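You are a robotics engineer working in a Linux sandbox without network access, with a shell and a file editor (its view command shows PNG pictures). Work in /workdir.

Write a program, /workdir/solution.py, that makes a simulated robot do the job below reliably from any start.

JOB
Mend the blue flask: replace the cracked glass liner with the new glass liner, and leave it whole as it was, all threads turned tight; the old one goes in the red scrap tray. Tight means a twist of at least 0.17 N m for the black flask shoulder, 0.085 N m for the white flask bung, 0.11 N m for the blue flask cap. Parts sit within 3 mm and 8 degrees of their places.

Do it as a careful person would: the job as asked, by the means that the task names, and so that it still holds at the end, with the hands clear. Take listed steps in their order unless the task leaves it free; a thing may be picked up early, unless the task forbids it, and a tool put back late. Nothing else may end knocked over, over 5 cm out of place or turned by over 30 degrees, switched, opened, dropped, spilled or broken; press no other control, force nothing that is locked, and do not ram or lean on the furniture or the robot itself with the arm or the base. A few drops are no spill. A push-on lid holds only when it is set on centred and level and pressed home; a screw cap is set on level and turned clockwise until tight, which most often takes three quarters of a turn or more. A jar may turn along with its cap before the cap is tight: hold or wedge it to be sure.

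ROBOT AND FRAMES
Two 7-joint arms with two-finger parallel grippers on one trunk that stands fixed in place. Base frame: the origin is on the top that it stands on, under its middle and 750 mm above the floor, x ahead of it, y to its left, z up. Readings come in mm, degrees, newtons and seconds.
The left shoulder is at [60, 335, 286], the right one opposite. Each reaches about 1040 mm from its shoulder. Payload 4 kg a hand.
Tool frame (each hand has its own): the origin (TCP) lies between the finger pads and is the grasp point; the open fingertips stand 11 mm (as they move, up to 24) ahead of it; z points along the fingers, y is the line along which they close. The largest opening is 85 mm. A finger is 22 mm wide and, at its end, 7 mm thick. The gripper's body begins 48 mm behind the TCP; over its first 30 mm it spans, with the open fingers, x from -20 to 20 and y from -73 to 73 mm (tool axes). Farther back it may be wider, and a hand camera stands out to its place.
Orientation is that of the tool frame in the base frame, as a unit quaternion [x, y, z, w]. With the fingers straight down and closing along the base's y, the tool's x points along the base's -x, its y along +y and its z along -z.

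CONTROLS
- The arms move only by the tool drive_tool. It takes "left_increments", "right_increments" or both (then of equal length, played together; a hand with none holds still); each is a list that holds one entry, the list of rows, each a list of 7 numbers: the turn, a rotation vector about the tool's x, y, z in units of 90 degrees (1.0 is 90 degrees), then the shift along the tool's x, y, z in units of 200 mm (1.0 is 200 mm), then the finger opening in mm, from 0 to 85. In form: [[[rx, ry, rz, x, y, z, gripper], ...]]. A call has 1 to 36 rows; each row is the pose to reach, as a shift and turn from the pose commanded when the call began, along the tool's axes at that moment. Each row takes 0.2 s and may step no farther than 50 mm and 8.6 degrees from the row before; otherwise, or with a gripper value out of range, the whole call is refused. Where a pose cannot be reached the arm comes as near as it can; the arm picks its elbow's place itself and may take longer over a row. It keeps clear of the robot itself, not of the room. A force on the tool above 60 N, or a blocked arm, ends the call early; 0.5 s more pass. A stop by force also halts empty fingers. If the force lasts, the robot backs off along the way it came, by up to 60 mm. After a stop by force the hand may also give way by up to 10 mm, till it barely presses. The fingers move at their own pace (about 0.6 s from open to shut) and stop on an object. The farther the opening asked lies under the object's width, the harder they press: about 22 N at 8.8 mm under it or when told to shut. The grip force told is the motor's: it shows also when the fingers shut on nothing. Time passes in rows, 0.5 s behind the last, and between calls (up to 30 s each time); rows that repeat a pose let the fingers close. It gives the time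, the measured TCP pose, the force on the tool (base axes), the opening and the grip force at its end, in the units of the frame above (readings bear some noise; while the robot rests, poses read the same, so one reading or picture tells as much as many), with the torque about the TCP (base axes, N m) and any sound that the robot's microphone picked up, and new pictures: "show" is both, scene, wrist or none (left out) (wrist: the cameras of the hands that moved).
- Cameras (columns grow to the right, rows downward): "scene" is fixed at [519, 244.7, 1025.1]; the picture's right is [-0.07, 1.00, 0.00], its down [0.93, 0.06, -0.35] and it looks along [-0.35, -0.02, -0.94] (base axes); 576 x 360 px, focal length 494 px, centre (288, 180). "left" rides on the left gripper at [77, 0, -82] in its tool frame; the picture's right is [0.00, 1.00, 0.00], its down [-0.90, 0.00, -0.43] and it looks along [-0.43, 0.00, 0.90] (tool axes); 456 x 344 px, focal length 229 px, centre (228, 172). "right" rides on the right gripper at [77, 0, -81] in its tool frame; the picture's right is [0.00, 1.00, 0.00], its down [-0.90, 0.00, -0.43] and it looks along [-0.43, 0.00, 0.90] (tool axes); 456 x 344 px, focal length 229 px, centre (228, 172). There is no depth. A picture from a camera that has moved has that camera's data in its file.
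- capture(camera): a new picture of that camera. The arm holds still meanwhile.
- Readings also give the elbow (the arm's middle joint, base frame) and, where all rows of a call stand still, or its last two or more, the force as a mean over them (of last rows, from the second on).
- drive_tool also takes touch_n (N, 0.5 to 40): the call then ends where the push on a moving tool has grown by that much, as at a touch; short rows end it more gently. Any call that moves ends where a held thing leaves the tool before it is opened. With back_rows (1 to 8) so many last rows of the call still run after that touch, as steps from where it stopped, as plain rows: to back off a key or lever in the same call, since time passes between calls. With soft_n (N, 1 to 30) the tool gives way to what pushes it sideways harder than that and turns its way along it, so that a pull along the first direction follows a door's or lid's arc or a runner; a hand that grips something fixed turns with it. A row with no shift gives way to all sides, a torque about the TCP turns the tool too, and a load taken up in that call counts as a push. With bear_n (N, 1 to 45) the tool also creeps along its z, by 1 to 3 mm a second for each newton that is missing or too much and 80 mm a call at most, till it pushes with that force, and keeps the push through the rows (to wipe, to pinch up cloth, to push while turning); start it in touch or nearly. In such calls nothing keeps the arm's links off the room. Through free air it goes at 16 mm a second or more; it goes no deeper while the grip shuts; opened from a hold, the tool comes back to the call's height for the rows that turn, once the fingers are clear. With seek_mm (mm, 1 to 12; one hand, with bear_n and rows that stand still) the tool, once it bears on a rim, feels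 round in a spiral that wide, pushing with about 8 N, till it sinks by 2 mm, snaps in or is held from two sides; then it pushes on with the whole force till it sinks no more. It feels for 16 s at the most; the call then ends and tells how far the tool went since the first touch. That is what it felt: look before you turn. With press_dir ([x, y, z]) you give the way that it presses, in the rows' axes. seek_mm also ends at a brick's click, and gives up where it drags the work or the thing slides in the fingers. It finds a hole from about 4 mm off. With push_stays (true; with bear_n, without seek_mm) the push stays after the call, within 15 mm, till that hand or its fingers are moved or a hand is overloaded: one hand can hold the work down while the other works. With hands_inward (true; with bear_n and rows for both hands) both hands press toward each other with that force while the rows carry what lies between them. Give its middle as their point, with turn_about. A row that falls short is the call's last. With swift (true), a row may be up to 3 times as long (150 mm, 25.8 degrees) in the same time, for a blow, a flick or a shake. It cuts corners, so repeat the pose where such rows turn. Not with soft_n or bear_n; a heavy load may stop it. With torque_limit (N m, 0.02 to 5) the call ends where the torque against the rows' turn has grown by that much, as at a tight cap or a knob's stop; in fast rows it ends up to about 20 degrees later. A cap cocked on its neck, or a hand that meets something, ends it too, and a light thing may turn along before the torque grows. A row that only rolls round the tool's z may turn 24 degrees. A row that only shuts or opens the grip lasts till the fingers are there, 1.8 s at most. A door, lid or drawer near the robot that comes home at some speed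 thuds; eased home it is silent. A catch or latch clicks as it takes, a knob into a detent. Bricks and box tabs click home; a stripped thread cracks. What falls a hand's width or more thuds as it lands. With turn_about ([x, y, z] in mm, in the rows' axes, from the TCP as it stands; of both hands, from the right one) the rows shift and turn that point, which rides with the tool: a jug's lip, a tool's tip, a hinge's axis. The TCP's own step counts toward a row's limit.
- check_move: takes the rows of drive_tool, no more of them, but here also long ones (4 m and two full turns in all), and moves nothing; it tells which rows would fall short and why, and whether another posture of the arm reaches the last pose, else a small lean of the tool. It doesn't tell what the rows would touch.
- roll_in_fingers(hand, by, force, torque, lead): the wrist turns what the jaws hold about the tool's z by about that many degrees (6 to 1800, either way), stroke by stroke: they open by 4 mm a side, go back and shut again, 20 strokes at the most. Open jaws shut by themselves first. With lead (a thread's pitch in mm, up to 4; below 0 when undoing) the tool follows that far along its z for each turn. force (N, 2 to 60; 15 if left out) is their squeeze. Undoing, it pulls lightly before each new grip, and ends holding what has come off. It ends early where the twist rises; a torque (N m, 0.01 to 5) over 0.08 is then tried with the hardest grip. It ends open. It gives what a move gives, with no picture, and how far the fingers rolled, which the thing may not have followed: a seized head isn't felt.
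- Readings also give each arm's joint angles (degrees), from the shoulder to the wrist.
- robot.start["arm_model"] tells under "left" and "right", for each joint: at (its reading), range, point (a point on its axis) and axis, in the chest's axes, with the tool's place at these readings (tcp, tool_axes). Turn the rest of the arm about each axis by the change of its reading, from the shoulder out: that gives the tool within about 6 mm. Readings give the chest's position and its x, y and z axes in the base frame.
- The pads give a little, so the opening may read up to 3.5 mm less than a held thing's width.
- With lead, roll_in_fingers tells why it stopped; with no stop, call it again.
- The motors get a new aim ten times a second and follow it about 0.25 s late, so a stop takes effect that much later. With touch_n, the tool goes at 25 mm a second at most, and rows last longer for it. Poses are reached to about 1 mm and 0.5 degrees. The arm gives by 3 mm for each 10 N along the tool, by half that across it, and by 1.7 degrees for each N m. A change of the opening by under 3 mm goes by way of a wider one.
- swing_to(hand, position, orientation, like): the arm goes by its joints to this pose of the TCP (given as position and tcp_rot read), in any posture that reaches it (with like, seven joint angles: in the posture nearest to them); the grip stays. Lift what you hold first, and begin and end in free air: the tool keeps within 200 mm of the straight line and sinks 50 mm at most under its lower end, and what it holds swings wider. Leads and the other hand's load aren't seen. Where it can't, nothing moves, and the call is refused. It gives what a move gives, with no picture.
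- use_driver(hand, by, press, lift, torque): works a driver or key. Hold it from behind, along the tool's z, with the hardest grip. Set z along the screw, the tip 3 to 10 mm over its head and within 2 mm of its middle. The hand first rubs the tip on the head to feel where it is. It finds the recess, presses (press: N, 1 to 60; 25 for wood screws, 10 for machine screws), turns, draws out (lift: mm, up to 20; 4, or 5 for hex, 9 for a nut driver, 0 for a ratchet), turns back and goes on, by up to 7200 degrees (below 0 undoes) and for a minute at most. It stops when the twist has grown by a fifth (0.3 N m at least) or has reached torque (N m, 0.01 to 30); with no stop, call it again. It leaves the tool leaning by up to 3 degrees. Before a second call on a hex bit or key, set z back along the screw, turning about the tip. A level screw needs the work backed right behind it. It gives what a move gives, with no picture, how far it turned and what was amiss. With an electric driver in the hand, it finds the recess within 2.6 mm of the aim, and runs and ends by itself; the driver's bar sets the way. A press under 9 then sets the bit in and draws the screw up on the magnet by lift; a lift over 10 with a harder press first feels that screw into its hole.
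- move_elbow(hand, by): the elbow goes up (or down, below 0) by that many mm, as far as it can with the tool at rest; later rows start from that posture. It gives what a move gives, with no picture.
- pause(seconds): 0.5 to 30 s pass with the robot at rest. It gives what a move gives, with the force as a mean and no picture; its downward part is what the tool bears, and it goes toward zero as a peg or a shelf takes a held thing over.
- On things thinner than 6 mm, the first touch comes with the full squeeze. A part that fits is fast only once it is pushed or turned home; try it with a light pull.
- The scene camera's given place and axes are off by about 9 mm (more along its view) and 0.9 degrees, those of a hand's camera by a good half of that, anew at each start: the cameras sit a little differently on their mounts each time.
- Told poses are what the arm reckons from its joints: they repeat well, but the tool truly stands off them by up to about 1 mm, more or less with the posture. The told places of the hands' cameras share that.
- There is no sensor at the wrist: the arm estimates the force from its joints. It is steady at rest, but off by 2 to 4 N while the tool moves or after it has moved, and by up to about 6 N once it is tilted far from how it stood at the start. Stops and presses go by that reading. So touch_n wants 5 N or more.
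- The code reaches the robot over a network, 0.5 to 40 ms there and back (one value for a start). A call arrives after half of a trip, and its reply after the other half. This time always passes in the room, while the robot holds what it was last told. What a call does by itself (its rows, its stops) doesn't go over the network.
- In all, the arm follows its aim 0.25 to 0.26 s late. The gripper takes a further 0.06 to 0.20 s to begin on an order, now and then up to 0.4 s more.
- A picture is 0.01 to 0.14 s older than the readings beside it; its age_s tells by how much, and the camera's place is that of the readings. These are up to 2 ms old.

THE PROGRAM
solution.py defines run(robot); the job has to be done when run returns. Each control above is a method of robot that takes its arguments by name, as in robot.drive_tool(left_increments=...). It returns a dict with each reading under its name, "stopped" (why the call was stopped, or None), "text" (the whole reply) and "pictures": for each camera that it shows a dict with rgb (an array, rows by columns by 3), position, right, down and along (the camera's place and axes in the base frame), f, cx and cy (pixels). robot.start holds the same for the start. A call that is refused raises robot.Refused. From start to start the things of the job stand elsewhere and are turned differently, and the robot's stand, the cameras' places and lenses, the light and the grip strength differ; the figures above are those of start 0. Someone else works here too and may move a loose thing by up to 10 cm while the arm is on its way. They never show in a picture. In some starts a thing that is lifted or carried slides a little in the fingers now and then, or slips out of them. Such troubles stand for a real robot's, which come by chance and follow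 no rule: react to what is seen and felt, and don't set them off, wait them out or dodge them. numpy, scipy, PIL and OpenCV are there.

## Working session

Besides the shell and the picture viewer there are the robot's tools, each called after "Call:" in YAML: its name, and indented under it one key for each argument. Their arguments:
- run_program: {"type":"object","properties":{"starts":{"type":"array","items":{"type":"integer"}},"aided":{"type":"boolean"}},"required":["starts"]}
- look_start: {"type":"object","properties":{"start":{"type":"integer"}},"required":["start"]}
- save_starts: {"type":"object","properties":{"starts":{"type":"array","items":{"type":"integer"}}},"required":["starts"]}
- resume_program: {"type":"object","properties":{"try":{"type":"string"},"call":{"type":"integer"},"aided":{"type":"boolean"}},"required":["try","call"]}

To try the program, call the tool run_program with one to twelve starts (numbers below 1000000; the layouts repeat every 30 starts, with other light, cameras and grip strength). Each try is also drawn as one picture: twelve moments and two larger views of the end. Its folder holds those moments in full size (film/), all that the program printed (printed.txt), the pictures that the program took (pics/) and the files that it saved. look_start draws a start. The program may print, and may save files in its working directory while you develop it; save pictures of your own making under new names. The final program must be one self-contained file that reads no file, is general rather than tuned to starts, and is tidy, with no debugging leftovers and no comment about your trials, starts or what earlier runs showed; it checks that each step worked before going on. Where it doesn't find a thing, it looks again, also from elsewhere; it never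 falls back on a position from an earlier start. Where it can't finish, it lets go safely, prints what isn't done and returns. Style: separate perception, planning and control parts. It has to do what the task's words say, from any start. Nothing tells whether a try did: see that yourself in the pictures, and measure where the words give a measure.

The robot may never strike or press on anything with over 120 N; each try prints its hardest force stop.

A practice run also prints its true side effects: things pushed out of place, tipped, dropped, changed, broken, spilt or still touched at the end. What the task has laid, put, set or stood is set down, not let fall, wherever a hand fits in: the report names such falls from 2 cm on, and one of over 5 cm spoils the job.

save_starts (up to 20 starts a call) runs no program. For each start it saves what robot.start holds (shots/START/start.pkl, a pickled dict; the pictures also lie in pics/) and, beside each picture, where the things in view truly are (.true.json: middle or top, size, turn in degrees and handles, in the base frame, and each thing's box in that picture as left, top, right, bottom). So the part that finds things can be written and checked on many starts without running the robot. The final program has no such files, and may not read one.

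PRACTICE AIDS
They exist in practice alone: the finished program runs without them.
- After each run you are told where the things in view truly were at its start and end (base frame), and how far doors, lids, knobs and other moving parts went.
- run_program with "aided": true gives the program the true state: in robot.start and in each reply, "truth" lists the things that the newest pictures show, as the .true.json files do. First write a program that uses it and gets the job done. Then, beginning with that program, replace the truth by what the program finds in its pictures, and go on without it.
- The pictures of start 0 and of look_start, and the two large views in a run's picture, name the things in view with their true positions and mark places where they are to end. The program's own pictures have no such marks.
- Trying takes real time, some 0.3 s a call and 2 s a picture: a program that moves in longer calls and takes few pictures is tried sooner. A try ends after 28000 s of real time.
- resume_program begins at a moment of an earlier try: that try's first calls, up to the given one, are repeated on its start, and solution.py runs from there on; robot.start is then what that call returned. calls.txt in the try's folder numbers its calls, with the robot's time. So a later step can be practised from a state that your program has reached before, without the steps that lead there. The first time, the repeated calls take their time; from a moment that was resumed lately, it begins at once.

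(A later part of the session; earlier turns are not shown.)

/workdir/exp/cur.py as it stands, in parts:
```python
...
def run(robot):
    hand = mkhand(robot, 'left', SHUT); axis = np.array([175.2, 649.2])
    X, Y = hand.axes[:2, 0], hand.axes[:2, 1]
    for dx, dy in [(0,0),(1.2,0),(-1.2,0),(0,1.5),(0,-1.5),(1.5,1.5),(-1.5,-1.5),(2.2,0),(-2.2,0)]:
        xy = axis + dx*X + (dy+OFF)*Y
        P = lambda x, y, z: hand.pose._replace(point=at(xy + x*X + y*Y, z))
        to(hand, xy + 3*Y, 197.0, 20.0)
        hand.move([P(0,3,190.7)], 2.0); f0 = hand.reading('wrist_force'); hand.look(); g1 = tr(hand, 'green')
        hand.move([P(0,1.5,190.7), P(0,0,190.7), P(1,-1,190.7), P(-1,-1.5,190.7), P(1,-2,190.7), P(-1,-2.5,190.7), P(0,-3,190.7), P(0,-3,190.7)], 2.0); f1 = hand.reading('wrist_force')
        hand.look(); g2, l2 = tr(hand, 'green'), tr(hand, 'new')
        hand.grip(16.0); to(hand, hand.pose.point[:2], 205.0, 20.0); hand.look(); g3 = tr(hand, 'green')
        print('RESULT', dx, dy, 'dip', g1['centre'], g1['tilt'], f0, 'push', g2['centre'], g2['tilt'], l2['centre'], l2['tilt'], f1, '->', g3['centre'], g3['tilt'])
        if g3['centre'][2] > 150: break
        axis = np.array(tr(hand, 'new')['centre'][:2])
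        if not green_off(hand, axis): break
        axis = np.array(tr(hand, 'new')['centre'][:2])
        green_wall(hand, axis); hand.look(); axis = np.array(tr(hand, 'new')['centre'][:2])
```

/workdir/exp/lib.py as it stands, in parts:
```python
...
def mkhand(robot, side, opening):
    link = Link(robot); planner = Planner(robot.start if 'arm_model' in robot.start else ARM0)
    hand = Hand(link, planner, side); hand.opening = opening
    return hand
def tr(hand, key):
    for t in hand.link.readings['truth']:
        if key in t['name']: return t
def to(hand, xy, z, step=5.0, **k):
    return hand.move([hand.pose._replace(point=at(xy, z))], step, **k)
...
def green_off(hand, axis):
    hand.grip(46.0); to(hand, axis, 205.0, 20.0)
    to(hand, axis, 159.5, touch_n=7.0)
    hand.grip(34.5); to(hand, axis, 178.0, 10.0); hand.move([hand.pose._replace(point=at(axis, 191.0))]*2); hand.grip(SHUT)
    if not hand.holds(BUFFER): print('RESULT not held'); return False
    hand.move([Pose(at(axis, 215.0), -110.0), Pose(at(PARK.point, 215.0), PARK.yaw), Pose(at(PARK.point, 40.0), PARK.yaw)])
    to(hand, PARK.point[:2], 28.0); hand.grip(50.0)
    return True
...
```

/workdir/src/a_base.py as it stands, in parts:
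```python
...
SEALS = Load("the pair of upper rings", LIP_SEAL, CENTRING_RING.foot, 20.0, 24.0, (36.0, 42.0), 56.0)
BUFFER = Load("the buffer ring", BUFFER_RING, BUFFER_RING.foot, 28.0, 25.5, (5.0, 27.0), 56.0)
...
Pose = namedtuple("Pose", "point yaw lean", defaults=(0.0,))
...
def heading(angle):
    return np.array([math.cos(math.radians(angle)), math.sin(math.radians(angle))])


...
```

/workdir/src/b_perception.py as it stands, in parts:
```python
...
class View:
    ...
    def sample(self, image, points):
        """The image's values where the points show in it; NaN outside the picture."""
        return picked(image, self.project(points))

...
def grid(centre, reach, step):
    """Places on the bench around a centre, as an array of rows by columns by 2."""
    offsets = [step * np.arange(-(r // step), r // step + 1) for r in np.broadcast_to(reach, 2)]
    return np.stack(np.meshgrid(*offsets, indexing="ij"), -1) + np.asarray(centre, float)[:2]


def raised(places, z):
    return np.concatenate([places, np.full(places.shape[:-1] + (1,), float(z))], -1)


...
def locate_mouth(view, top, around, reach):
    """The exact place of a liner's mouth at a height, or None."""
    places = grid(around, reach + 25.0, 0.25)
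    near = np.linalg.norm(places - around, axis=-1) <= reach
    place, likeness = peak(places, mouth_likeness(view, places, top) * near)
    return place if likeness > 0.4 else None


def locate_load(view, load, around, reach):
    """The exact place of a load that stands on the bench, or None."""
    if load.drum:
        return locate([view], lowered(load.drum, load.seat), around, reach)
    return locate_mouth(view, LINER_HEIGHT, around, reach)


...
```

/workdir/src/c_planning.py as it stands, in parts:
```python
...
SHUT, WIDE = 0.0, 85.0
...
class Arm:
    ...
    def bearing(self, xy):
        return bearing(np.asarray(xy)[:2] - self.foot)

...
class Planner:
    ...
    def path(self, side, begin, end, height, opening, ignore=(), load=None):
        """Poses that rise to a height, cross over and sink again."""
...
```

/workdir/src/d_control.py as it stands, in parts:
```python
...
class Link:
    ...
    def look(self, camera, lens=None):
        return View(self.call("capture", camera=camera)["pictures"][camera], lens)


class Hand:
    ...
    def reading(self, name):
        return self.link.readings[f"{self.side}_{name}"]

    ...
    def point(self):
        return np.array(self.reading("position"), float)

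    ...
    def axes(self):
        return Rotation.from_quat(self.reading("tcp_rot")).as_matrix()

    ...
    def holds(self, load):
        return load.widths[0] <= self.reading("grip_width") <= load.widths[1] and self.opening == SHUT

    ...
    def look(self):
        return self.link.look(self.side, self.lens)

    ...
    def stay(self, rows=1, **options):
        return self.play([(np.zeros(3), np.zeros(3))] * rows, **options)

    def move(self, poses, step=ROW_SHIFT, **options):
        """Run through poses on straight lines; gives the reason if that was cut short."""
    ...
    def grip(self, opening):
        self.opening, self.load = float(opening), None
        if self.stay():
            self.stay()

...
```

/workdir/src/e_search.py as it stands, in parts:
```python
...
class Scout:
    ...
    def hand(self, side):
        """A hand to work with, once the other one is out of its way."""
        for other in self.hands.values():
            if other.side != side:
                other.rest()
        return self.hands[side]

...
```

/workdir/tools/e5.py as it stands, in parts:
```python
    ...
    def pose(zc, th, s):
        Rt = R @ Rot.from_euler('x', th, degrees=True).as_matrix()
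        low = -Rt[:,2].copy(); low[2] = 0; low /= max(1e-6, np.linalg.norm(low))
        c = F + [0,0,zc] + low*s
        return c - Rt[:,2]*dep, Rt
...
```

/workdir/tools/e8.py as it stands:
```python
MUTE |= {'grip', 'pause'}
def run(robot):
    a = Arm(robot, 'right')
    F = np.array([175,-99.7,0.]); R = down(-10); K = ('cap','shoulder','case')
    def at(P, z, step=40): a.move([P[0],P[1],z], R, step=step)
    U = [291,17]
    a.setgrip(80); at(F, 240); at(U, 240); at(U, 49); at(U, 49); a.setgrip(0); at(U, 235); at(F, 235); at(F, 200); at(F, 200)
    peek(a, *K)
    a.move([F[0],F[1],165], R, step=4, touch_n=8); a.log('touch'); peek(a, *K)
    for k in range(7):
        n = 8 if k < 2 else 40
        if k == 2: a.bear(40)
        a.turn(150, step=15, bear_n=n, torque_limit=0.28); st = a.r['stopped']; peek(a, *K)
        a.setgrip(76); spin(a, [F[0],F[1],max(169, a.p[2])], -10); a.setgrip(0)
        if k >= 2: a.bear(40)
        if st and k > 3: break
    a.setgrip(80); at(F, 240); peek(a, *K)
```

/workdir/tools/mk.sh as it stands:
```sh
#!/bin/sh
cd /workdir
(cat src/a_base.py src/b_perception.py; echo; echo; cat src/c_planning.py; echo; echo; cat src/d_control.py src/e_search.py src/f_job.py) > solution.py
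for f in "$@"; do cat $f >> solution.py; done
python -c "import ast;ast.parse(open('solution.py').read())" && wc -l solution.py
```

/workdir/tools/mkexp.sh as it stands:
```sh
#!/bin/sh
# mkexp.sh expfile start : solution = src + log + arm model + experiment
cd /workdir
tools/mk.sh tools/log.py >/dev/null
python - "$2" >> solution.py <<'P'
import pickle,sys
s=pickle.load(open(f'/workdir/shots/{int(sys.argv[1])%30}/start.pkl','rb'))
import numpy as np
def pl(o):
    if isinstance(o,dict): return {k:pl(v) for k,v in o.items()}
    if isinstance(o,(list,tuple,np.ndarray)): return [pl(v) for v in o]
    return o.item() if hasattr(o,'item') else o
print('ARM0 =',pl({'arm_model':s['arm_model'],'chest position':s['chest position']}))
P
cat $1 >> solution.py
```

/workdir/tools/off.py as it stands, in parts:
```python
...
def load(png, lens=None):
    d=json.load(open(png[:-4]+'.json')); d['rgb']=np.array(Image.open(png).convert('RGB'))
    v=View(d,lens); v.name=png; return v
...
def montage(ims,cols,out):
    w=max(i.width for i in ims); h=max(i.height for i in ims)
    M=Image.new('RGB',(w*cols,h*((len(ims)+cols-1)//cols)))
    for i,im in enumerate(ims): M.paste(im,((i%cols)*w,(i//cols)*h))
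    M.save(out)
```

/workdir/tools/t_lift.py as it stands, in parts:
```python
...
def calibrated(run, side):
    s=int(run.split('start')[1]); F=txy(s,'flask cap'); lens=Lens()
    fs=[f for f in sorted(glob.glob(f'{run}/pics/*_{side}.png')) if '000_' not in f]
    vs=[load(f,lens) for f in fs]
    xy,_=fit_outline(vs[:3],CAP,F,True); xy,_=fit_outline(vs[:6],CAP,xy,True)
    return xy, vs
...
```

Call:
resume_program:
  try: "041_start8"
  call: 149
  aided: true

```text
start 8: the program ran to its end; ended at 353 s after 68 calls; force stops 0; side effects: fl buffer is still touched; picture: runs/043_start8/film.png
truly, at the start (base frame, mm): new glass liner middle [58.0, 685.0, 75.0], turned 60.0 degrees; black flask shoulder middle [175.0, 650.0, 146.0], turned 90.0 degrees; blue flask cap middle [175.0, 650.0, 171.0], turned 90.0 degrees; scrap tray top [270.0, 355.0, 4.0], turned 115.0 degrees; address label middle [144.0, 120.0, 75.0], turned 90.0 degrees; brown mailer right inner wall middle [233.0, -19.0, 2.0], turned to 0.0 degrees (shut 90.0, open 0.0); brown mailer right front ear middle [329.0, -107.0, 2.0], turned to -0.0 degrees (shut 90.0, open 0.0); brown mailer right wall top middle [233.0, -57.0, 2.0], turned to 0.0 degrees (shut 90.0, open 0.0); brown mailer right outer wall middle [233.0, -96.0, 2.0], turned to 0.0 degrees (shut 90.0, open 0.0); label feeder middle [104.0, 120.0, 38.0], turned 90.0 degrees; blue flask case middle [175.0, 650.0, 69.0], turned 90.0 degrees; brown mailer front wall middle [330.0, -230.0, 2.0], turned to 0.0 degrees (shut 90.0, open 0.0); flask leaflet middle [-104.0, 533.0, 133.0], turned 89.0 degrees; brown mailer right back ear middle [137.0, -107.0, 2.0], turned to 0.0 degrees (shut 90.0, open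 0.0); brown mailer middle [233.0, -230.0, 2.0], turned 90.0 degrees
truly, at the end (base frame, mm): new glass liner middle [175.0, 649.0, 94.0], turned 164.0 degrees; green buffer ring middle [175.0, 649.0, 171.0], turned 105.0 degrees; yellow centring ring middle [288.0, 580.0, 5.0], turned -28.0 degrees; orange lip seal middle [288.0, 580.0, 16.0], turned -28.0 degrees; black flask shoulder middle [273.0, 734.0, 26.0], turned 51.0 degrees; blue flask cap middle [273.0, 734.0, 51.0], turned 51.0 degrees; cracked glass liner middle [266.0, 359.0, 79.0], turned 3.0 degrees; scrap tray top [270.0, 355.0, 4.0], turned 115.0 degrees; blue flask case middle [175.0, 649.0, 69.0], turned 105.0 degrees; flask leaflet middle [-104.0, 533.0, 133.0], turned 89.0 degrees; red scrap tray middle [270.0, 355.0, 18.0], turned 115.0 degrees; red stopper box middle [215.0, -570.0, 14.0], turned 174.0 degrees
truly, parts that move: brown mailer right inner wall turns from 90 (shut) to 0 (open) degrees: 0 at the start, 0 to 0 on the way, 0 at the end; brown mailer right front ear turns from 90 (shut) to 0 (open) degrees: -0 at the start, -0 to -0 on the way, -0 at the end; brown mailer right wall top turns from 90 (shut) to 0 (open) degrees: 0 at the start, 0 to 0 on the way, 0 at the end; brown mailer right outer wall turns from 90 (shut) to 0 (open) degrees: 0 at the start, 0 to 0 on the way, 0 at the end; brown mailer front wall turns from 90 (shut) to 0 (open) degrees: 0 at the start, 0 to 0 on the way, 0 at the end; brown mailer right back ear turns from 90 (shut) to 0 (open) degrees: 0 at the start, 0 to 0 on the way, 0 at the end
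0.6, 1.6, 1.2] w=21.6  
#50 [333.2] l n=4 {'touch_n': 7.0} p=[230.4, 825.8, 27.6] yaw=-58 tilt=0.2 F=[-0.8, 1.3, 2.3] w=21.6  
#51 [334.1] l n=1  p=[230.3, 825.8, 27.6] yaw=-58 tilt=0.2 F=[-0.4, 0.4, 2.1] w=6.1  
#52 [337.0] l n=12  p=[174.8, 648.8, 214.7] yaw=-110 tilt=0.0 F=[0.1, 1.7, 1.4] w=6.1  
#53 look left new:[175,649,91]y161t0 green:[159,655,192]y102t0 yellow:[288,580,5]y-28t0 orange:[288,580,16]y-28t0 shoulder:[273,734,26]y51t0 cap:[273,734,51]y51t0 cracked:[266,359,79]y3t0 case:[175,649,69]y105t0 tray:[270,355,18]y115t0
#54 [337.9] l n=2  p=[193.1, 640.7, 197.0] yaw=-110 tilt=0.1 F=[-1.7, 1.4, 1.5] w=6.1  
#55 [339.3] l n=4  p=[193.0, 640.7, 191.3] yaw=-110 tilt=0.3 F=[0.4, 1.2, 3.4] w=6.1  
#56 look left new:[175,649,91]y161t0 green:[177,647,170]y102t4 yellow:[288,580,5]y-28t0 orange:[288,580,16]y-28t0 shoulder:[273,734,26]y51t0 cap:[273,734,51]y51t0 cracked:[266,359,79]y3t0 case:[175,649,69]y105t0 tray:[270,355,18]y115t0
#57 [342.0] l n=11  p=[187.6, 643.4, 190.6] yaw=-110 tilt=0.1 F=[-0.2, 0.8, 0.9] w=6.1  
#58 look left new:[174,650,91]y162t1 green:[171,649,169]y102t4 yellow:[288,580,5]y-28t0 orange:[288,580,16]y-28t0 shoulder:[273,734,26]y51t0 cap:[273,734,51]y51t0 cracked:[266,359,79]y3t0 case:[174,650,69]y105t1 tray:[270,355,18]y115t0
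#59 [343.5] l n=1  p=[187.4, 642.8, 190.4] yaw=-110 tilt=0.1 F=[-0.4, 1.9, 0.5] w=16.0  
#60 [344.2] l n=1  p=[187.4, 642.6, 204.4] yaw=-110 tilt=0.1 F=[-1.2, 0.7, -0.2] w=16.0  
#61 look left new:[175,649,91]y162t0 green:[174,650,143]y106t0 yellow:[288,580,5]y-28t0 orange:[288,580,16]y-28t0 shoulder:[273,734,26]y51t0 cap:[273,734,51]y51t0 cracked:[266,359,79]y3t0 case:[175,650,69]y105t0 tray:[270,355,18]y115t0
RESULT -1.2 0 dip [177.0, 647.0, 170.0] 4 [0.4, 1.2, 3.4] push [171.0, 649.0, 169.0] 4 [174.0, 650.0, 91.0] 1 [-0.2, 0.8, 0.9] -> [174.0, 650.0, 143.0] 0
#62 [345.3] l n=1  p=[187.5, 642.8, 204.5] yaw=-110 tilt=0.1 F=[-0.9, 0.4, 0.4] w=46.0  
#63 [346.0] l n=1  p=[175.0, 648.2, 205.0] yaw=-110 tilt=0.1 F=[0.4, 1.6, 0.3] w=46.0  
#64 [348.6] l n=10 {'touch_n': 7.0} p=[174.7, 648.9, 158.2] yaw=-110 tilt=0.1 F=[-1.4, 3.0, 1.1] w=46.0  
#65 [350.2] l n=1  p=[174.9, 649.1, 160.1] yaw=-110 tilt=0.1 F=[-1.6, 1.6, 3.4] w=39.9  
#66 [351.1] l n=2  p=[175.1, 648.8, 177.5] yaw=-110 tilt=0.1 F=[-1.8, 1.5, -0.4] w=39.9  
#67 [352.0] l n=2  p=[174.8, 648.2, 190.2] yaw=-110 tilt=0.1 F=[-0.6, 1.7, -1.2] w=37.6  
#68 [352.9] l n=1  p=[174.8, 648.2, 189.8] yaw=-110 tilt=0.0 F=[-0.6, 1.3, -1.0] w=36.8  
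RESULT not held
```

```bash
cd /workdir && grep RESULT runs/043_start8/printed.txt
```

```text
RESULT 0 0 dip [177.0, 650.0, 169.0] 3 [-1.2, 1.2, 5.3] push [171.0, 651.0, 168.0] 3 [173.0, 650.0, 92.0] 1 [-0.9, 0.8, 1.0] -> [175.0, 649.0, 143.0] 0
RESULT 1.2 0 dip [177.0, 651.0, 169.0] 4 [-0.9, 2.0, 4.3] push [172.0, 653.0, 170.0] 4 [173.0, 651.0, 92.0] 1 [1.3, 1.5, 3.7] -> [175.0, 650.0, 143.0] 0
RESULT -1.2 0 dip [177.0, 647.0, 170.0] 4 [0.4, 1.2, 3.4] push [171.0, 649.0, 169.0] 4 [174.0, 650.0, 91.0] 1 [-0.2, 0.8, 0.9] -> [174.0, 650.0, 143.0] 0
RESULT not held
```

```bash
cd /workdir && python - <<'E'
s=open('exp/lib.py').read()
s=s.replace("""    if not hand.holds(BUFFER): print('RESULT not held'); return False
    hand.move([Pose(at(axis, 215.0)""","""    for z in (194.0, 197.0):
        if hand.reading('grip_width') > 30: print('RESULT again', z); hand.grip(34.5); to(hand, axis, z); hand.grip(SHUT)
    if not hand.holds(BUFFER): print('RESULT not held'); return False
    hand.move([Pose(at(axis, 215.0)""")
open('exp/lib.py','w').write(s)
s=open('exp/e8.py').read()
s=s.replace("[(0,0),(1.2,0),(-1.2,0),(0,1.5),(0,-1.5),(1.5,1.5),(-1.5,-1.5),(2.2,0),(-2.2,0)]","[(0,1.5),(0,-1.5),(1.5,1.5),(-1.5,-1.5),(2.2,0),(-2.2,0),(0,2.5),(0,-2.5),(3,0)]")
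open('exp/e8.py','w').write(s)
E
cat exp/lib.py exp/e8.py > exp/cur.py; tools/mkexp.sh exp/cur.py 8
```

```text
(no output)
```

Call:
resume_program:
  try: "041_start8"
  call: 149
  aided: true

```text
start 8: the program ran to its end; ended at 344 s after 60 calls; force stops 0; side effects: none; picture: runs/044_start8/film.png
truly, at the start (base frame, mm): new glass liner middle [58.0, 685.0, 75.0], turned 60.0 degrees; black flask shoulder middle [175.0, 650.0, 146.0], turned 90.0 degrees; blue flask cap middle [175.0, 650.0, 171.0], turned 90.0 degrees; scrap tray top [270.0, 355.0, 4.0], turned 115.0 degrees; address label middle [144.0, 120.0, 75.0], turned 90.0 degrees; brown mailer right inner wall middle [233.0, -19.0, 2.0], turned to 0.0 degrees (shut 90.0, open 0.0); brown mailer right front ear middle [329.0, -107.0, 2.0], turned to -0.0 degrees (shut 90.0, open 0.0); brown mailer right wall top middle [233.0, -57.0, 2.0], turned to 0.0 degrees (shut 90.0, open 0.0); brown mailer right outer wall middle [233.0, -96.0, 2.0], turned to 0.0 degrees (shut 90.0, open 0.0); label feeder middle [104.0, 120.0, 38.0], turned 90.0 degrees; blue flask case middle [175.0, 650.0, 69.0], turned 90.0 degrees; brown mailer front wall middle [330.0, -230.0, 2.0], turned to 0.0 degrees (shut 90.0, open 0.0); flask leaflet middle [-104.0, 533.0, 133.0], turned 89.0 degrees; brown mailer right back ear middle [137.0, -107.0, 2.0], turned to 0.0 degrees (shut 90.0, open 0.0); brown mailer middle [233.0, -230.0, 2.0], turned 90.0 degrees
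truly, at the end (base frame, mm): new glass liner middle [175.0, 650.0, 91.0], turned 164.0 degrees; green buffer ring middle [175.0, 650.0, 160.0], turned 109.0 degrees; yellow centring ring middle [288.0, 580.0, 5.0], turned -28.0 degrees; orange lip seal middle [288.0, 580.0, 16.0], turned -28.0 degrees; black flask shoulder middle [273.0, 734.0, 26.0], turned 51.0 degrees; blue flask cap middle [273.0, 734.0, 51.0], turned 51.0 degrees; cracked glass liner middle [266.0, 359.0, 79.0], turned 3.0 degrees; scrap tray top [270.0, 355.0, 4.0], turned 115.0 degrees; blue flask case middle [175.0, 650.0, 69.0], turned 105.0 degrees; flask leaflet middle [-104.0, 533.0, 133.0], turned 89.0 degrees; red scrap tray middle [270.0, 355.0, 18.0], turned 115.0 degrees; red stopper box middle [215.0, -570.0, 14.0], turned 174.0 degrees
truly, parts that move: brown mailer right inner wall turns from 90 (shut) to 0 (open) degrees: 0 at the start, 0 to 0 on the way, 0 at the end; brown mailer right front ear turns from 90 (shut) to 0 (open) degrees: -0 at the start, -0 to -0 on the way, -0 at the end; brown mailer right wall top turns from 90 (shut) to 0 (open) degrees: 0 at the start, 0 to 0 on the way, 0 at the end; brown mailer right outer wall turns from 90 (shut) to 0 (open) degrees: 0 at the start, 0 to 0 on the way, 0 at the end; brown mailer front wall turns from 90 (shut) to 0 (open) degrees: 0 at the start, 0 to 0 on the way, 0 at the end; brown mailer right back ear turns from 90 (shut) to 0 (open) degrees: 0 at the start, 0 to 0 on the way, 0 at the end
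tilt=0.1 F=[-1.1, 0.6, 1.6] w=18.5  
#43 [328.0] l n=3  p=[216.4, 817.7, 27.7] yaw=-58 tilt=0.1 F=[-0.2, 1.5, 3.6] w=18.5  
#44 [329.1] l n=1  p=[216.4, 817.7, 27.7] yaw=-58 tilt=0.1 F=[-0.4, 1.1, 3.1] w=49.6  
#45 [329.8] l n=1  p=[216.7, 817.6, 45.0] yaw=-58 tilt=0.1 F=[-1.7, 1.6, 0.3] w=49.6  
#46 [330.9] l n=1  p=[216.7, 817.9, 45.0] yaw=-58 tilt=0.1 F=[-1.4, 0.8, 0.3] w=21.6  
#47 look left new:[175,650,91]y164t0 green:[216,817,5]y155t0 yellow:[288,580,5]y-28t0 orange:[288,580,16]y-28t0 shoulder:[273,734,26]y51t0 cap:[273,734,51]y51t0 cracked:[266,359,79]y3t0 case:[175,650,69]y106t0
#48 [331.7] l n=1  p=[229.5, 826.3, 44.8] yaw=-58 tilt=0.1 F=[-1.3, 1.5, 0.2] w=21.6  
#49 [333.0] l n=4 {'touch_n': 7.0} p=[229.3, 826.8, 28.1] yaw=-58 tilt=0.1 F=[-1.3, 0.8, 1.4] w=21.6  
#50 [334.1] l n=1  p=[229.3, 826.7, 28.0] yaw=-58 tilt=0.1 F=[-0.9, 1.1, 2.6] w=6.1  
#51 [337.0] l n=12  p=[174.9, 650.1, 214.8] yaw=-110 tilt=0.4 F=[-0.4, 2.6, 1.0] w=6.1  
#52 look left new:[175,650,91]y164t0 green:[158,656,194]y96t7 yellow:[288,580,5]y-28t0 orange:[288,580,16]y-28t0 shoulder:[273,734,26]y51t0 cap:[273,734,51]y51t0 cracked:[266,359,79]y3t0 case:[175,650,69]y106t0 tray:[270,355,18]y115t0
#53 [338.0] l n=2  p=[195.3, 644.5, 196.7] yaw=-110 tilt=0.1 F=[-1.9, 1.5, 2.0] w=6.1  
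#54 [339.3] l n=4  p=[195.1, 644.9, 190.8] yaw=-110 tilt=0.1 F=[0.0, 1.7, -0.1] w=6.1  
#55 look left new:[175,650,91]y164t0 green:[179,651,170]y96t7 yellow:[288,580,5]y-28t0 orange:[288,580,16]y-28t0 shoulder:[273,734,26]y51t0 cap:[273,734,51]y51t0 cracked:[266,359,79]y3t0 case:[175,650,69]y106t0 tray:[270,355,18]y115t0
#56 [342.1] l n=11  p=[189.8, 646.6, 191.3] yaw=-110 tilt=0.1 F=[0.0, 0.9, 1.4] w=6.1  
#57 look left new:[174,651,91]y163t1 green:[173,653,170]y96t7 yellow:[288,580,5]y-28t0 orange:[288,580,16]y-28t0 shoulder:[273,734,26]y51t0 cap:[273,734,51]y51t0 cracked:[266,359,79]y3t0 case:[174,650,70]y106t1 tray:[270,355,18]y115t0
#58 [343.2] l n=1  p=[189.5, 646.8, 190.1] yaw=-110 tilt=0.1 F=[-0.1, 1.5, 1.3] w=16.0  
#59 [343.9] l n=1  p=[189.6, 646.6, 205.6] yaw=-110 tilt=0.1 F=[-1.2, 2.9, 0.4] w=16.0  
#60 look left new:[175,650,91]y164t0 green:[175,650,160]y109t12 yellow:[288,580,5]y-28t0 orange:[288,580,16]y-28t0 shoulder:[273,734,26]y51t0 cap:[273,734,51]y51t0 cracked:[266,359,79]y3t0 case:[175,650,69]y105t0 tray:[270,355,18]y115t0
RESULT 1.5 1.5 dip [179.0, 651.0, 170.0] 7 [0.0, 1.7, -0.1] push [173.0, 653.0, 170.0] 7 [174.0, 651.0, 91.0] 1 [0.0, 0.9, 1.4] -> [175.0, 650.0, 160.0] 12
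```

```bash
cd /workdir && grep RESULT runs/044_start8/printed.txt
```

```text
RESULT 0 1.5 dip [179.0, 649.0, 169.0] 4 [-1.4, 1.0, 4.7] push [173.0, 650.0, 170.0] 5 [172.0, 650.0, 92.0] 2 [-1.1, 0.5, 3.3] -> [176.0, 649.0, 143.0] 0
RESULT 0 -1.5 dip [174.0, 649.0, 168.0] 5 [-1.0, 1.0, 2.1] push [169.0, 651.0, 169.0] 4 [172.0, 650.0, 92.0] 2 [0.9, 1.5, 2.2] -> [176.0, 650.0, 143.0] 0
RESULT 1.5 1.5 dip [179.0, 651.0, 170.0] 7 [0.0, 1.7, -0.1] push [173.0, 653.0, 170.0] 7 [174.0, 651.0, 91.0] 1 [0.0, 0.9, 1.4] -> [175.0, 650.0, 160.0] 12
```

```bash
cd /workdir && cat > exp/e9.py <<'E'
def run(robot):
    hand = mkhand(robot, 'left', SHUT)
    X, Y = hand.axes[:2, 0], hand.axes[:2, 1]
    base = np.array([175.0, 649.1])
    for r, a in [(0,0)] + [(r, a + 20*r) for r in (0.8, 1.5, 2.2, 3.0) for a in range(0, 360, 60)]:
        xy = base + r*heading(a)
        to(hand, xy, 193.0); p = hand.point
        s = to(hand, xy, 169.0, 3.0, touch_n=7.0); q = hand.point
        hand.look()
        print('RESULT hop', r, a, np.round(p[:2]-base,1), np.round(q[:2]-base,1), q[2], bool(s), hand.reading('wrist_force'), [tr(hand,k)['centre'] + [tr(hand,k)['tilt']] for k in ('yellow','orange','cracked')])
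        to(hand, hand.point[:2], 193.0)
E
cat exp/lib.py exp/e9.py > exp/cur.py; tools/mkexp.sh exp/cur.py 8
```

```text
(no output)
```

Call:
resume_program:
  try: "035_start8"
  call: 74
  aided: true

```text
start 8: the program ran to its end; ended at 256 s after 100 calls; force stops 0; side effects: fl guide is still touched; picture: runs/045_start8/film.png
truly, at the start (base frame, mm): new glass liner middle [58.0, 685.0, 75.0], turned 60.0 degrees; black flask shoulder middle [175.0, 650.0, 146.0], turned 90.0 degrees; blue flask cap middle [175.0, 650.0, 171.0], turned 90.0 degrees; scrap tray top [270.0, 355.0, 4.0], turned 115.0 degrees; address label middle [144.0, 120.0, 75.0], turned 90.0 degrees; brown mailer right inner wall middle [233.0, -19.0, 2.0], turned to 0.0 degrees (shut 90.0, open 0.0); brown mailer right front ear middle [329.0, -107.0, 2.0], turned to -0.0 degrees (shut 90.0, open 0.0); brown mailer right wall top middle [233.0, -57.0, 2.0], turned to 0.0 degrees (shut 90.0, open 0.0); brown mailer right outer wall middle [233.0, -96.0, 2.0], turned to 0.0 degrees (shut 90.0, open 0.0); label feeder middle [104.0, 120.0, 38.0], turned 90.0 degrees; blue flask case middle [175.0, 650.0, 69.0], turned 90.0 degrees; brown mailer front wall middle [330.0, -230.0, 2.0], turned to 0.0 degrees (shut 90.0, open 0.0); flask leaflet middle [-104.0, 533.0, 133.0], turned 89.0 degrees; brown mailer right back ear middle [137.0, -107.0, 2.0], turned to 0.0 degrees (shut 90.0, open 0.0); brown mailer middle [233.0, -230.0, 2.0], turned 90.0 degrees
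truly, at the end (base frame, mm): new glass liner middle [58.0, 685.0, 75.0], turned 60.0 degrees; green buffer ring middle [177.0, 650.0, 143.0], turned 107.0 degrees; yellow centring ring middle [178.0, 650.0, 176.0], turned 110.0 degrees; orange lip seal middle [177.0, 646.0, 186.0], turned 116.0 degrees; black flask shoulder middle [273.0, 734.0, 26.0], turned 51.0 degrees; blue flask cap middle [273.0, 734.0, 51.0], turned 51.0 degrees; cracked glass liner middle [176.0, 650.0, 91.0], turned 108.0 degrees; scrap tray top [270.0, 355.0, 4.0], turned 115.0 degrees; blue flask case middle [176.0, 650.0, 69.0], turned 105.0 degrees; flask leaflet middle [-104.0, 533.0, 133.0], turned 89.0 degrees; red scrap tray middle [270.0, 355.0, 18.0], turned 115.0 degrees; red stopper box middle [215.0, -570.0, 14.0], turned 174.0 degrees
truly, parts that move: brown mailer right inner wall turns from 90 (shut) to 0 (open) degrees: 0 at the start, 0 to 0 on the way, 0 at the end; brown mailer right front ear turns from 90 (shut) to 0 (open) degrees: -0 at the start, -0 to -0 on the way, -0 at the end; brown mailer right wall top turns from 90 (shut) to 0 (open) degrees: 0 at the start, 0 to 0 on the way, 0 at the end; brown mailer right outer wall turns from 90 (shut) to 0 (open) degrees: 0 at the start, 0 to 0 on the way, 0 at the end; brown mailer front wall turns from 90 (shut) to 0 (open) degrees: 0 at the start, 0 to 0 on the way, 0 at the end; brown mailer right back ear turns from 90 (shut) to 0 (open) degrees: 0 at the start, 0 to 0 on the way, 0 at the end
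p:[273,734,51]y51t0 cracked:[176,650,91]y106t0 case:[176,650,69]y104t0 tray:[270,355,18]y115t0
RESULT hop 3.0 180.0 [-3.1 -0.7] [-2.4  0.2] 188.5 True [-1.3, 2.1, 2.2] [[172.0, 650.0, 171.0, 2], [172.0, 649.0, 181.0, 2], [176.0, 650.0, 91.0, 0]]
#88 [245.5] l n=1  p=[172.1, 648.8, 193.3] yaw=-110 tilt=0.2 F=[-0.7, 1.5, 0.5] w=40.3  
#89 [246.2] l n=1  p=[173.2, 645.9, 192.9] yaw=-110 tilt=0.2 F=[-1.7, 3.2, 2.3] w=40.3  
#90 [247.6] l n=8 {'touch_n': 7.0} p=[173.6, 646.2, 187.6] yaw=-110 tilt=0.2 F=[-1.3, 0.9, 0.8] w=39.9 STOP the force on the tool changed by as much 
#91 look left new:[58,685,75]y60t0 green:[177,650,143]y105t0 yellow:[173,647,170]y107t6 orange:[173,644,180]y112t6 shoulder:[273,734,26]y51t0 cap:[273,734,51]y51t0 cracked:[176,650,91]y106t0 case:[176,650,69]y104t0 tray:[270,355,18]y115t0
RESULT hop 3.0 240.0 [-1.8 -3.2] [-1.4 -2.9] 187.6 True [-1.3, 0.9, 0.8] [[173.0, 647.0, 170.0, 6], [173.0, 644.0, 180.0, 6], [176.0, 650.0, 91.0, 0]]
#92 [248.6] l n=2  p=[173.4, 646.0, 193.0] yaw=-110 tilt=0.4 F=[-1.0, 1.4, 0.3] w=39.9  
#93 [249.3] l n=1  p=[175.4, 646.2, 192.6] yaw=-110 tilt=0.3 F=[-0.8, 1.6, 0.6] w=39.9  
#94 [251.1] l n=8 {'touch_n': 7.0} p=[175.9, 645.8, 180.5] yaw=-110 tilt=0.3 F=[-1.4, 3.0, 1.2] w=39.9 STOP the force on the tool changed by as much 
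#95 look left new:[58,685,75]y60t0 green:[177,647,143]y106t1 yellow:[176,646,163]y110t19 orange:[174,642,172]y116t19 shoulder:[273,734,26]y51t0 cap:[273,734,51]y51t0 cracked:[176,649,91]y107t1 case:[176,649,69]y105t1 tray:[270,355,18]y115t0
RESULT hop 3.0 300.0 [ 0.4 -2.9] [ 0.9 -3.3] 180.5 True [-1.4, 3.0, 1.2] [[176.0, 646.0, 163.0, 19], [174.0, 642.0, 172.0, 19], [176.0, 649.0, 91.0, 1]]
#96 [252.2] l n=3  p=[176.4, 646.6, 193.2] yaw=-110 tilt=0.2 F=[-2.4, -0.3, -0.5] w=39.9  
#97 [252.9] l n=1  p=[178.3, 649.1, 193.3] yaw=-110 tilt=0.2 F=[-1.6, -1.0, 0.9] w=39.9  
#98 [254.7] l n=8 {'touch_n': 7.0} p=[177.7, 648.9, 180.1] yaw=-110 tilt=0.2 F=[-1.7, 1.0, 1.5] w=39.9 STOP the force on the tool changed by as much 
#99 look left new:[58,685,75]y60t0 green:[178,650,143]y107t1 yellow:[178,650,163]y110t17 orange:[176,646,172]y116t17 shoulder:[273,734,26]y51t0 cap:[273,734,51]y51t0 cracked:[177,650,91]y108t1 case:[176,650,69]y105t1 tray:[270,355,18]y115t0
RESULT hop 3.0 360.0 [3.3 0. ] [ 2.7 -0.2] 180.1 True [-1.7, 1.0, 1.5] [[178.0, 650.0, 163.0, 17], [176.0, 646.0, 172.0, 17], [177.0, 650.0, 91.0, 1]]
#100 [255.9] l n=3  p=[178.0, 649.3, 193.4] yaw=-110 tilt=0.2 F=[-0.8, 1.1, -0.4] w=39.9
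```

```bash
cd /workdir && grep RESULT runs/045_start8/printed.txt | sed 's/\.0\([],]\)/\1/g'
```

```text
RESULT hop 0 0 [-0.3  0.3] [0.4 1.1] 172.2 True [-1.6, 0.2, 0.8] [[175, 651, 153, 0], [175, 650, 164, 3], [176, 650, 91, 0]]
RESULT hop 0.8 16.0 [0.2 0.7] [0.6 0.1] 172.2 True [-0.9, 1.7, 2.4] [[175, 650, 153, 1], [175, 650, 164, 0], [176, 649, 91, 0]]
RESULT hop 0.8 76.0 [ 0.1 -0.1] [0.2 0.8] 172.1 True [-0.7, 1, 2.1] [[175, 651, 153, 0], [175, 650, 165, 7], [176, 650, 91, 0]]
RESULT hop 0.8 136.0 [-0.8  0.8] [-0.8  0.6] 172.1 True [-0.6, 0.2, 3.1] [[174, 650, 153, 0], [174, 650, 167, 10], [176, 650, 91, 0]]
RESULT hop 0.8 196.0 [-0.7  0. ] [-0.2 -0.2] 171.8 True [-1.1, 2.5, 2.7] [[175, 650, 153, 0], [175, 650, 164, 0], [176, 650, 91, 0]]
RESULT hop 0.8 256.0 [-1.  -0.7] [-0.3 -0.4] 171.9 True [-2.1, 1, 3.4] [[175, 649, 153, 0], [175, 650, 164, 0], [176, 650, 91, 0]]
RESULT hop 0.8 316.0 [ 0.4 -1. ] [ 0.4 -0.4] 172.3 True [-2, 1.8, 2.5] [[176, 649, 153, 1], [176, 650, 164, 0], [176, 650, 91, 0]]
RESULT hop 1.5 30.0 [ 1.2 -0.2] [0.9 0.5] 172.1 True [-0.7, 1.9, 2] [[176, 650, 153, 0], [176, 651, 164, 0], [176, 650, 91, 0]]
RESULT hop 1.5 90.0 [-0.2  0.6] [0.2 1.2] 172.2 True [-1.5, 2.3, 2.4] [[175, 651, 153, 1], [175, 650, 164, 2], [176, 650, 91, 0]]
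RESULT hop 1.5 150.0 [-1.5  0.6] [-0.4  0.5] 172.0 True [-1.7, 0.6, 2.4] [[174, 651, 153, 0], [174, 650, 166, 2], [175, 650, 91, 0]]
RESULT hop 1.5 210.0 [-1.9 -0.8] [-0.9 -0.2] 189.1 True [-1.1, 1.7, 0.7] [[174, 650, 170, 0], [174, 650, 182, 1], [175, 650, 91, 0]]
RESULT hop 1.5 270.0 [-0.8 -1.8] [-1.4 -1.6] 172.1 True [-0.6, 1.4, 3] [[174, 648, 153, 1], [174, 649, 164, 0], [175, 649, 91, 0]]
RESULT hop 1.5 330.0 [ 1.7 -1.2] [ 1.5 -0.7] 171.9 True [-1.2, 1.1, 2.1] [[176, 649, 153, 0], [176, 649, 164, 0], [176, 650, 91, 0]]
RESULT hop 2.2 44.0 [1.5 0.8] [2.1 1.2] 171.7 True [-1, 1.9, 3.5] [[177, 651, 153, 0], [177, 651, 164, 0], [176, 650, 91, 0]]
RESULT hop 2.2 104.0 [-1.   2.1] [-0.6  1.9] 172.2 True [-1.4, 1.7, 2.1] [[174, 652, 153, 1], [174, 651, 165, 6], [175, 651, 91, 0]]
RESULT hop 2.2 164.0 [-2.6  0.2] [-2.   1.3] 189.8 True [-1.7, 1.3, 1.9] [[173, 651, 171, 1], [173, 651, 181, 1], [176, 650, 91, 0]]
RESULT hop 2.2 224.0 [-2.1 -2.4] [-1.9 -2.9] 187.7 True [-1.3, 0.7, 0.9] [[173, 647, 169, 16], [172, 644, 179, 16], [176, 650, 91, 0]]
RESULT hop 2.2 284.0 [ 0.3 -1.7] [ 0.3 -0.7] 178.5 True [-2, 2.4, 1.6] [[175, 649, 160, 13], [174, 646, 170, 13], [176, 650, 91, 0]]
RESULT hop 2.2 344.0 [ 1.5 -0.9] [ 2.  -0.9] 177.1 True [-2.8, 0.8, 1.4] [[177, 649, 159, 6], [177, 649, 169, 6], [176, 650, 91, 0]]
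RESULT hop 3.0 60.0 [1.5 1.9] [1.5 1.7] 171.1 True [-1.5, 0.5, 4.5] [[177, 652, 153, 1], [176, 651, 164, 0], [176, 650, 91, 0]]
RESULT hop 3.0 120.0 [-2.1  3.4] [-1.8  3.6] 188.3 True [-1.5, 1.7, 0.8] [[173, 653, 170, 3], [173, 653, 181, 3], [176, 650, 91, 0]]
RESULT hop 3.0 180.0 [-3.1 -0.7] [-2.4  0.2] 188.5 True [-1.3, 2.1, 2.2] [[172, 650, 171, 2], [172, 649, 181, 2], [176, 650, 91, 0]]
RESULT hop 3.0 240.0 [-1.8 -3.2] [-1.4 -2.9] 187.6 True [-1.3, 0.9, 0.8] [[173, 647, 170, 6], [173, 644, 180, 6], [176, 650, 91, 0]]
RESULT hop 3.0 300.0 [ 0.4 -2.9] [ 0.9 -3.3] 180.5 True [-1.4, 3, 1.2] [[176, 646, 163, 19], [174, 642, 172, 19], [176, 649, 91, 1]]
RESULT hop 3.0 360.0 [3.3 0. ] [ 2.7 -0.2] 180.1 True [-1.7, 1, 1.5] [[178, 650, 163, 17], [176, 646, 172, 17], [177, 650, 91, 1]]
```

```bash
cd /workdir && cat tools/t_lift.py | head -30; cat > exp/e10.py <<'E'
def run(robot):
    hand = mkhand(robot, 'left', 56.0)
    def series(xy, z, yaws):
        for yaw in yaws:
            hand.move([Pose(at(hand.pose.point, max(z+100, hand.pose.point[2])), hand.pose.yaw), Pose(at(xy, z+100), yaw), Pose(at(xy, z), yaw)])
            hand.look(); hand.stay(); hand.look()
    series((175.0, 649.0), 211.0, (-20, -80, -140, -200))
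    hand.move([Pose(at((175,649), 260), -200), Pose(at((288,580), 260), -243)])
    series((288.0, 580.0), 66.0, (-243, -200, -150))
    hand.move([Pose(at((288,580), 260), -150), Pose(at((216,818), 260), -58)])
    series((216.0, 818.0), 54.0, (-20, -58, -150))
E
cat exp/lib.py exp/e10.py > exp/cur.py; tools/mkexp.sh exp/cur.py 8
```

```text
import sys; sys.path.insert(0,'/workdir/tools')
from off import *
def calibrated(run, side):
    s=int(run.split('start')[1]); F=txy(s,'flask cap'); lens=Lens()
    fs=[f for f in sorted(glob.glob(f'{run}/pics/*_{side}.png')) if '000_' not in f]
    vs=[load(f,lens) for f in fs]
    xy,_=fit_outline(vs[:3],CAP,F,True); xy,_=fit_outline(vs[:6],CAP,xy,True)
    return xy, vs
if __name__=='__main__':
  ims=[]
  for run,side in (('runs/034_start22','right'),('runs/034_start0','right'),('runs/034_start8','left')):
    xy,vs=calibrated(run,side)
    for v in vs[6:]:
        print(v.name,[round(float(coloured(v,'blue',xy,30,(z,),(-25,0,25))),2) for z in range(90,150,5)])
        pts=np.array([v.project(at(xy+30*(v.camera()[0][:2]-xy)/distance(v.camera()[0][:2],xy),z)) for z in (100,110,120,130,140)])
        ims.append(overlay(v,pts,4).crop((600,250,1224,850)))
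  montage(ims,3,'/workdir/view/a.png')
```

Call:
resume_program:
  try: "035_start8"
  call: 133
  aided: true

```text
start 8: the program ran to its end; ended at 307 s after 42 calls; force stops 0; side effects: none; picture: runs/046_start8/film.png
truly, at the start (base frame, mm): new glass liner middle [58.0, 685.0, 75.0], turned 60.0 degrees; black flask shoulder middle [175.0, 650.0, 146.0], turned 90.0 degrees; blue flask cap middle [175.0, 650.0, 171.0], turned 90.0 degrees; scrap tray top [270.0, 355.0, 4.0], turned 115.0 degrees; address label middle [144.0, 120.0, 75.0], turned 90.0 degrees; brown mailer right inner wall middle [233.0, -19.0, 2.0], turned to 0.0 degrees (shut 90.0, open 0.0); brown mailer right front ear middle [329.0, -107.0, 2.0], turned to -0.0 degrees (shut 90.0, open 0.0); brown mailer right wall top middle [233.0, -57.0, 2.0], turned to 0.0 degrees (shut 90.0, open 0.0); brown mailer right outer wall middle [233.0, -96.0, 2.0], turned to 0.0 degrees (shut 90.0, open 0.0); label feeder middle [104.0, 120.0, 38.0], turned 90.0 degrees; blue flask case middle [175.0, 650.0, 69.0], turned 90.0 degrees; brown mailer front wall middle [330.0, -230.0, 2.0], turned to 0.0 degrees (shut 90.0, open 0.0); flask leaflet middle [-104.0, 533.0, 133.0], turned 89.0 degrees; brown mailer right back ear middle [137.0, -107.0, 2.0], turned to 0.0 degrees (shut 90.0, open 0.0); brown mailer middle [233.0, -230.0, 2.0], turned 90.0 degrees
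truly, at the end (base frame, mm): new glass liner middle [175.0, 649.0, 91.0], turned 160.0 degrees; green buffer ring middle [216.0, 818.0, 5.0], turned 158.0 degrees; yellow centring ring middle [288.0, 580.0, 5.0], turned -28.0 degrees; orange lip seal middle [288.0, 580.0, 16.0], turned -28.0 degrees; black flask shoulder middle [273.0, 734.0, 26.0], turned 51.0 degrees; blue flask cap middle [273.0, 734.0, 51.0], turned 51.0 degrees; cracked glass liner middle [266.0, 359.0, 79.0], turned 3.0 degrees; scrap tray top [270.0, 355.0, 4.0], turned 115.0 degrees; blue flask case middle [175.0, 649.0, 69.0], turned 104.0 degrees; flask leaflet middle [-104.0, 533.0, 133.0], turned 89.0 degrees; red stopper box middle [215.0, -570.0, 14.0], turned 174.0 degrees
truly, parts that move: brown mailer right inner wall turns from 90 (shut) to 0 (open) degrees: 0 at the start, 0 to 0 on the way, 0 at the end; brown mailer right front ear turns from 90 (shut) to 0 (open) degrees: -0 at the start, -0 to -0 on the way, -0 at the end; brown mailer right wall top turns from 90 (shut) to 0 (open) degrees: 0 at the start, 0 to 0 on the way, 0 at the end; brown mailer right outer wall turns from 90 (shut) to 0 (open) degrees: 0 at the start, 0 to 0 on the way, 0 at the end; brown mailer front wall turns from 90 (shut) to 0 (open) degrees: 0 at the start, 0 to 0 on the way, 0 at the end; brown mailer right back ear turns from 90 (shut) to 0 (open) degrees: 0 at the start, 0 to 0 on the way, 0 at the end
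=[289.2, 580.0, 65.9] yaw=-150 tilt=0.1 F=[-1.4, 1.6, 1.4] w=56.5  
#27 look left new:[175,649,91]y160t0 green:[216,818,5]y158t0 yellow:[288,580,5]y-28t0 orange:[288,580,16]y-28t0 shoulder:[273,734,26]y51t0 cap:[273,734,51]y51t0 cracked:[266,359,79]y3t0 case:[175,649,69]y104t0 tray:[270,355,18]y115t0
#28 [291.2] l n=1  p=[289.4, 580.1, 66.5] yaw=-150 tilt=0.2 F=[-1.4, 1.6, 0.6] w=56.5  
#29 look left new:[175,649,91]y160t0 green:[216,818,5]y158t0 yellow:[288,580,5]y-28t0 orange:[288,580,16]y-28t0 shoulder:[273,734,26]y51t0 cap:[273,734,51]y51t0 cracked:[266,359,79]y3t0 case:[175,649,69]y104t0 tray:[270,355,18]y115t0
#30 [295.2] l n=17  p=[214.7, 819.0, 258.8] yaw=-57 tilt=0.5 F=[-1.5, -0.6, 0.6] w=56.5  
#31 [297.5] l n=9  p=[216.0, 817.4, 53.2] yaw=-20 tilt=0.5 F=[-2.6, 0.6, 2.2] w=56.5  
#32 look left new:[175,649,91]y160t0 green:[216,818,5]y158t0 yellow:[288,580,5]y-28t0 orange:[288,580,16]y-28t0 shoulder:[273,734,26]y51t0 cap:[273,734,51]y51t0 cracked:[266,359,79]y3t0 case:[175,649,69]y104t0
#33 [298.3] l n=1  p=[216.0, 817.3, 52.9] yaw=-20 tilt=0.5 F=[-2.3, 0.9, 2.2] w=56.5  
#34 look left new:[175,649,91]y160t0 green:[216,818,5]y158t0 yellow:[288,580,5]y-28t0 orange:[288,580,16]y-28t0 shoulder:[273,734,26]y51t0 cap:[273,734,51]y51t0 cracked:[266,359,79]y3t0 case:[175,649,69]y104t0
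#35 [301.0] l n=11  p=[215.7, 817.9, 53.4] yaw=-58 tilt=0.2 F=[-1.4, 0.3, 0.9] w=56.5  
#36 look left new:[175,649,91]y160t0 green:[216,818,5]y158t0 yellow:[288,580,5]y-28t0 orange:[288,580,16]y-28t0 shoulder:[273,734,26]y51t0 cap:[273,734,51]y51t0 cracked:[266,359,79]y3t0 case:[175,649,69]y104t0
#37 [301.8] l n=1  p=[215.5, 817.6, 53.7] yaw=-58 tilt=0.2 F=[-1.1, 1.2, 1.1] w=56.5  
#38 look left new:[175,649,91]y160t0 green:[216,818,5]y158t0 yellow:[288,580,5]y-28t0 orange:[288,580,16]y-28t0 shoulder:[273,734,26]y51t0 cap:[273,734,51]y51t0 cracked:[266,359,79]y3t0 case:[175,649,69]y104t0
#39 [305.9] l n=18  p=[216.2, 817.9, 53.7] yaw=-150 tilt=0.2 F=[-0.7, 2.5, 1.5] w=56.5  
#40 look left new:[175,649,91]y160t0 green:[216,818,5]y158t0 yellow:[288,580,5]y-28t0 orange:[288,580,16]y-28t0 shoulder:[273,734,26]y51t0 cap:[273,734,51]y51t0 cracked:[266,359,79]y3t0 case:[175,649,69]y104t0
#41 [306.7] l n=1  p=[216.1, 817.3, 53.4] yaw=-150 tilt=0.2 F=[-0.1, 2.0, 1.0] w=56.5  
#42 look left new:[175,649,91]y160t0 green:[216,818,5]y158t0 yellow:[288,580,5]y-28t0 orange:[288,580,16]y-28t0 shoulder:[273,734,26]y51t0 cap:[273,734,51]y51t0 cracked:[266,359,79]y3t0 case:[175,649,69]y104t0
```

```bash
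cd /workdir && cat > tools/t_rep.py <<'E'
import sys; sys.path.insert(0,'/workdir/tools')
from t_lift import *
xy,vs=calibrated('runs/035_start8','left'); lens=vs[0].lens; print('axis',xy.round(2),lens.error.round(2))
fs=sorted(glob.glob('runs/046_start8/pics/*_left.png')); print(len(fs))
fs=fs[-20:]
for k,f in enumerate(fs):
    v=load(f,lens); yaw=bearing(v.told_axes[:2,2])
    if k<8: p=locate_mouth(v,166.0,np.array([175.,649]),8.0)
    elif k<14: p=locate_load(v,SEALS,np.array([288.,580]),8.0)
    else: p=locate_load(v,BUFFER,np.array([216.,818]),8.0)
    print(k,round(yaw),json.load(open(f[:-4]+'.json'))['age_s'],None if p is None else p.round(2))
E
python tools/t_rep.py
```

```text
axis [175.53 649.41] [ 2.16  2.4   5.34 -0.58  0.38  0.31]
21
0 -20 0.044 [174.   648.75]
1 -20 0.035 [174.  648.5]
2 -80 0.024 [174.75 651.  ]
3 -80 0.038 [174.75 651.  ]
4 -139 0.042 [175.5  648.75]
5 -139 0.022 [175.5  648.75]
6 161 0.035 [176. 648.]
7 161 0.026 [176. 648.]
8 117 0.036 [288.73 578.42]
9 117 0.05 [288.52 579.23]
10 161 0.031 [288.52 579.38]
11 160 0.022 [288.4  579.11]
12 -149 0.036 [288.19 579.46]
13 -149 0.026 [288.47 579.5 ]
14 -20 0.038 [216.9  817.22]
15 -20 0.028 [216.69 817.31]
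16 -58 0.044 [216.63 817.42]
17 -58 0.034 [216.74 817.54]
18 -149 0.034 [217.31 817.15]
19 -149 0.048 [217.08 817.28]
```

```bash
cd /workdir && cat > tools/t_mouth.py <<'E'
import sys; sys.path.insert(0,'/workdir/tools')
from t_lift import *
xy,vs=calibrated('runs/035_start8','left'); lens=vs[0].lens
fs=sorted(glob.glob('runs/046_start8/pics/*_left.png'))[-20:][1:8:2]
views=[load(f,lens) for f in fs]
c=np.array([175.3,648.6])
ims=[]
def rect(v,c,z):
    P=grid(c,24.0,0.1); im=np.stack([v.sample(v.rgb[...,k],raised(P,z)) for k in range(3)],-1)
    im=Image.fromarray(np.nan_to_num(im).astype(np.uint8)); d=ImageDraw.Draw(im); m=im.width/2
    for r in (13,16.2):
        for a in range(0,360,15): x,y=m+10*r*heading(a); d.ellipse((x-1,y-1,x+1,y+1),fill=(255,0,0))
    return im
ims=[rect(v,c,166.0) for v in views]
for run,side in (('runs/035_start22','left'),('runs/035_start22','right'),('runs/035_start0','left')):
    try: xy,vs=calibrated(run,side)
    except Exception as e: print(run,side,e); continue
    for v in vs[6:]:
        p=v.told_place
        t=p+v.told_axes@np.array([0,34.0,107])
        print(v.name,t.round(),xy.round(1))
for v in vs[:0]: pass
xy,vs=calibrated('runs/035_start8','left')
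for n in ('141','143'):
    v=[v for v in vs if n in v.name.split('/')[-1]][0]; ims.append(rect(v,np.array([58.6,684.3]),150.0))
v=[v for v in vs if '097' in v.name.split('/')[-1]][0]; ims.append(rect(v,np.array([176.,649]),166.0))
montage(ims,4,'view/m.png')
E
python tools/t_mouth.py
```

```text
runs/035_start22/pics/158_left.png [ 222. -240.  236.] [ 174.9 -101.1]
runs/035_start22/pics/160_left.png [ 225. -244.  196.] [ 174.9 -101.1]
runs/035_start22/pics/170_left.png [ 175. -102.  294.] [ 174.9 -101.1]
runs/035_start22/pics/174_left.png [ 175. -100.  216.] [ 174.9 -101.1]
runs/035_start22/pics/100_right.png [ 175. -104.  267.] [ 175.  -101.5]
runs/035_start22/pics/114_right.png [ 176. -103.  215.] [ 175.  -101.5]
runs/035_start22/pics/131_right.png [ 175. -104.  215.] [ 175.  -101.5]
runs/035_start22/pics/150_right.png [215. 138. 235.] [ 175.  -101.5]
runs/035_start22/pics/181_right.png [ 356. -411.  235.] [ 175.  -101.5]
runs/035_start22/pics/183_right.png [ 358. -411.   54.] [ 175.  -101.5]
runs/035_start22/pics/201_right.png [ 176. -102.  193.] [ 175.  -101.5]
runs/035_start22/pics/207_right.png [ 175. -103.  215.] [ 175.  -101.5]
runs/035_start22/pics/211_right.png [ 301. -144.  234.] [ 175.  -101.5]
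runs/035_start22/pics/213_right.png [ 302. -147.   66.] [ 175.  -101.5]
runs/035_start22/pics/228_right.png [ 175. -104.  215.] [ 175.  -101.5]
runs/035_start22/pics/231_right.png [287. -34. 234.] [ 175.  -101.5]
runs/035_start22/pics/233_right.png [287. -33. 119.] [ 175.  -101.5]
runs/035_start0/pics/168_left.png [151.  46. 236.] [175.2 349.6]
runs/035_start0/pics/172_left.png [201. 461. 234.] [175.2 349.6]
runs/035_start0/pics/176_left.png [203. 463. 195.] [175.2 349.6]
runs/035_start0/pics/183_left.png [175. 349. 294.] [175.2 349.6]
```

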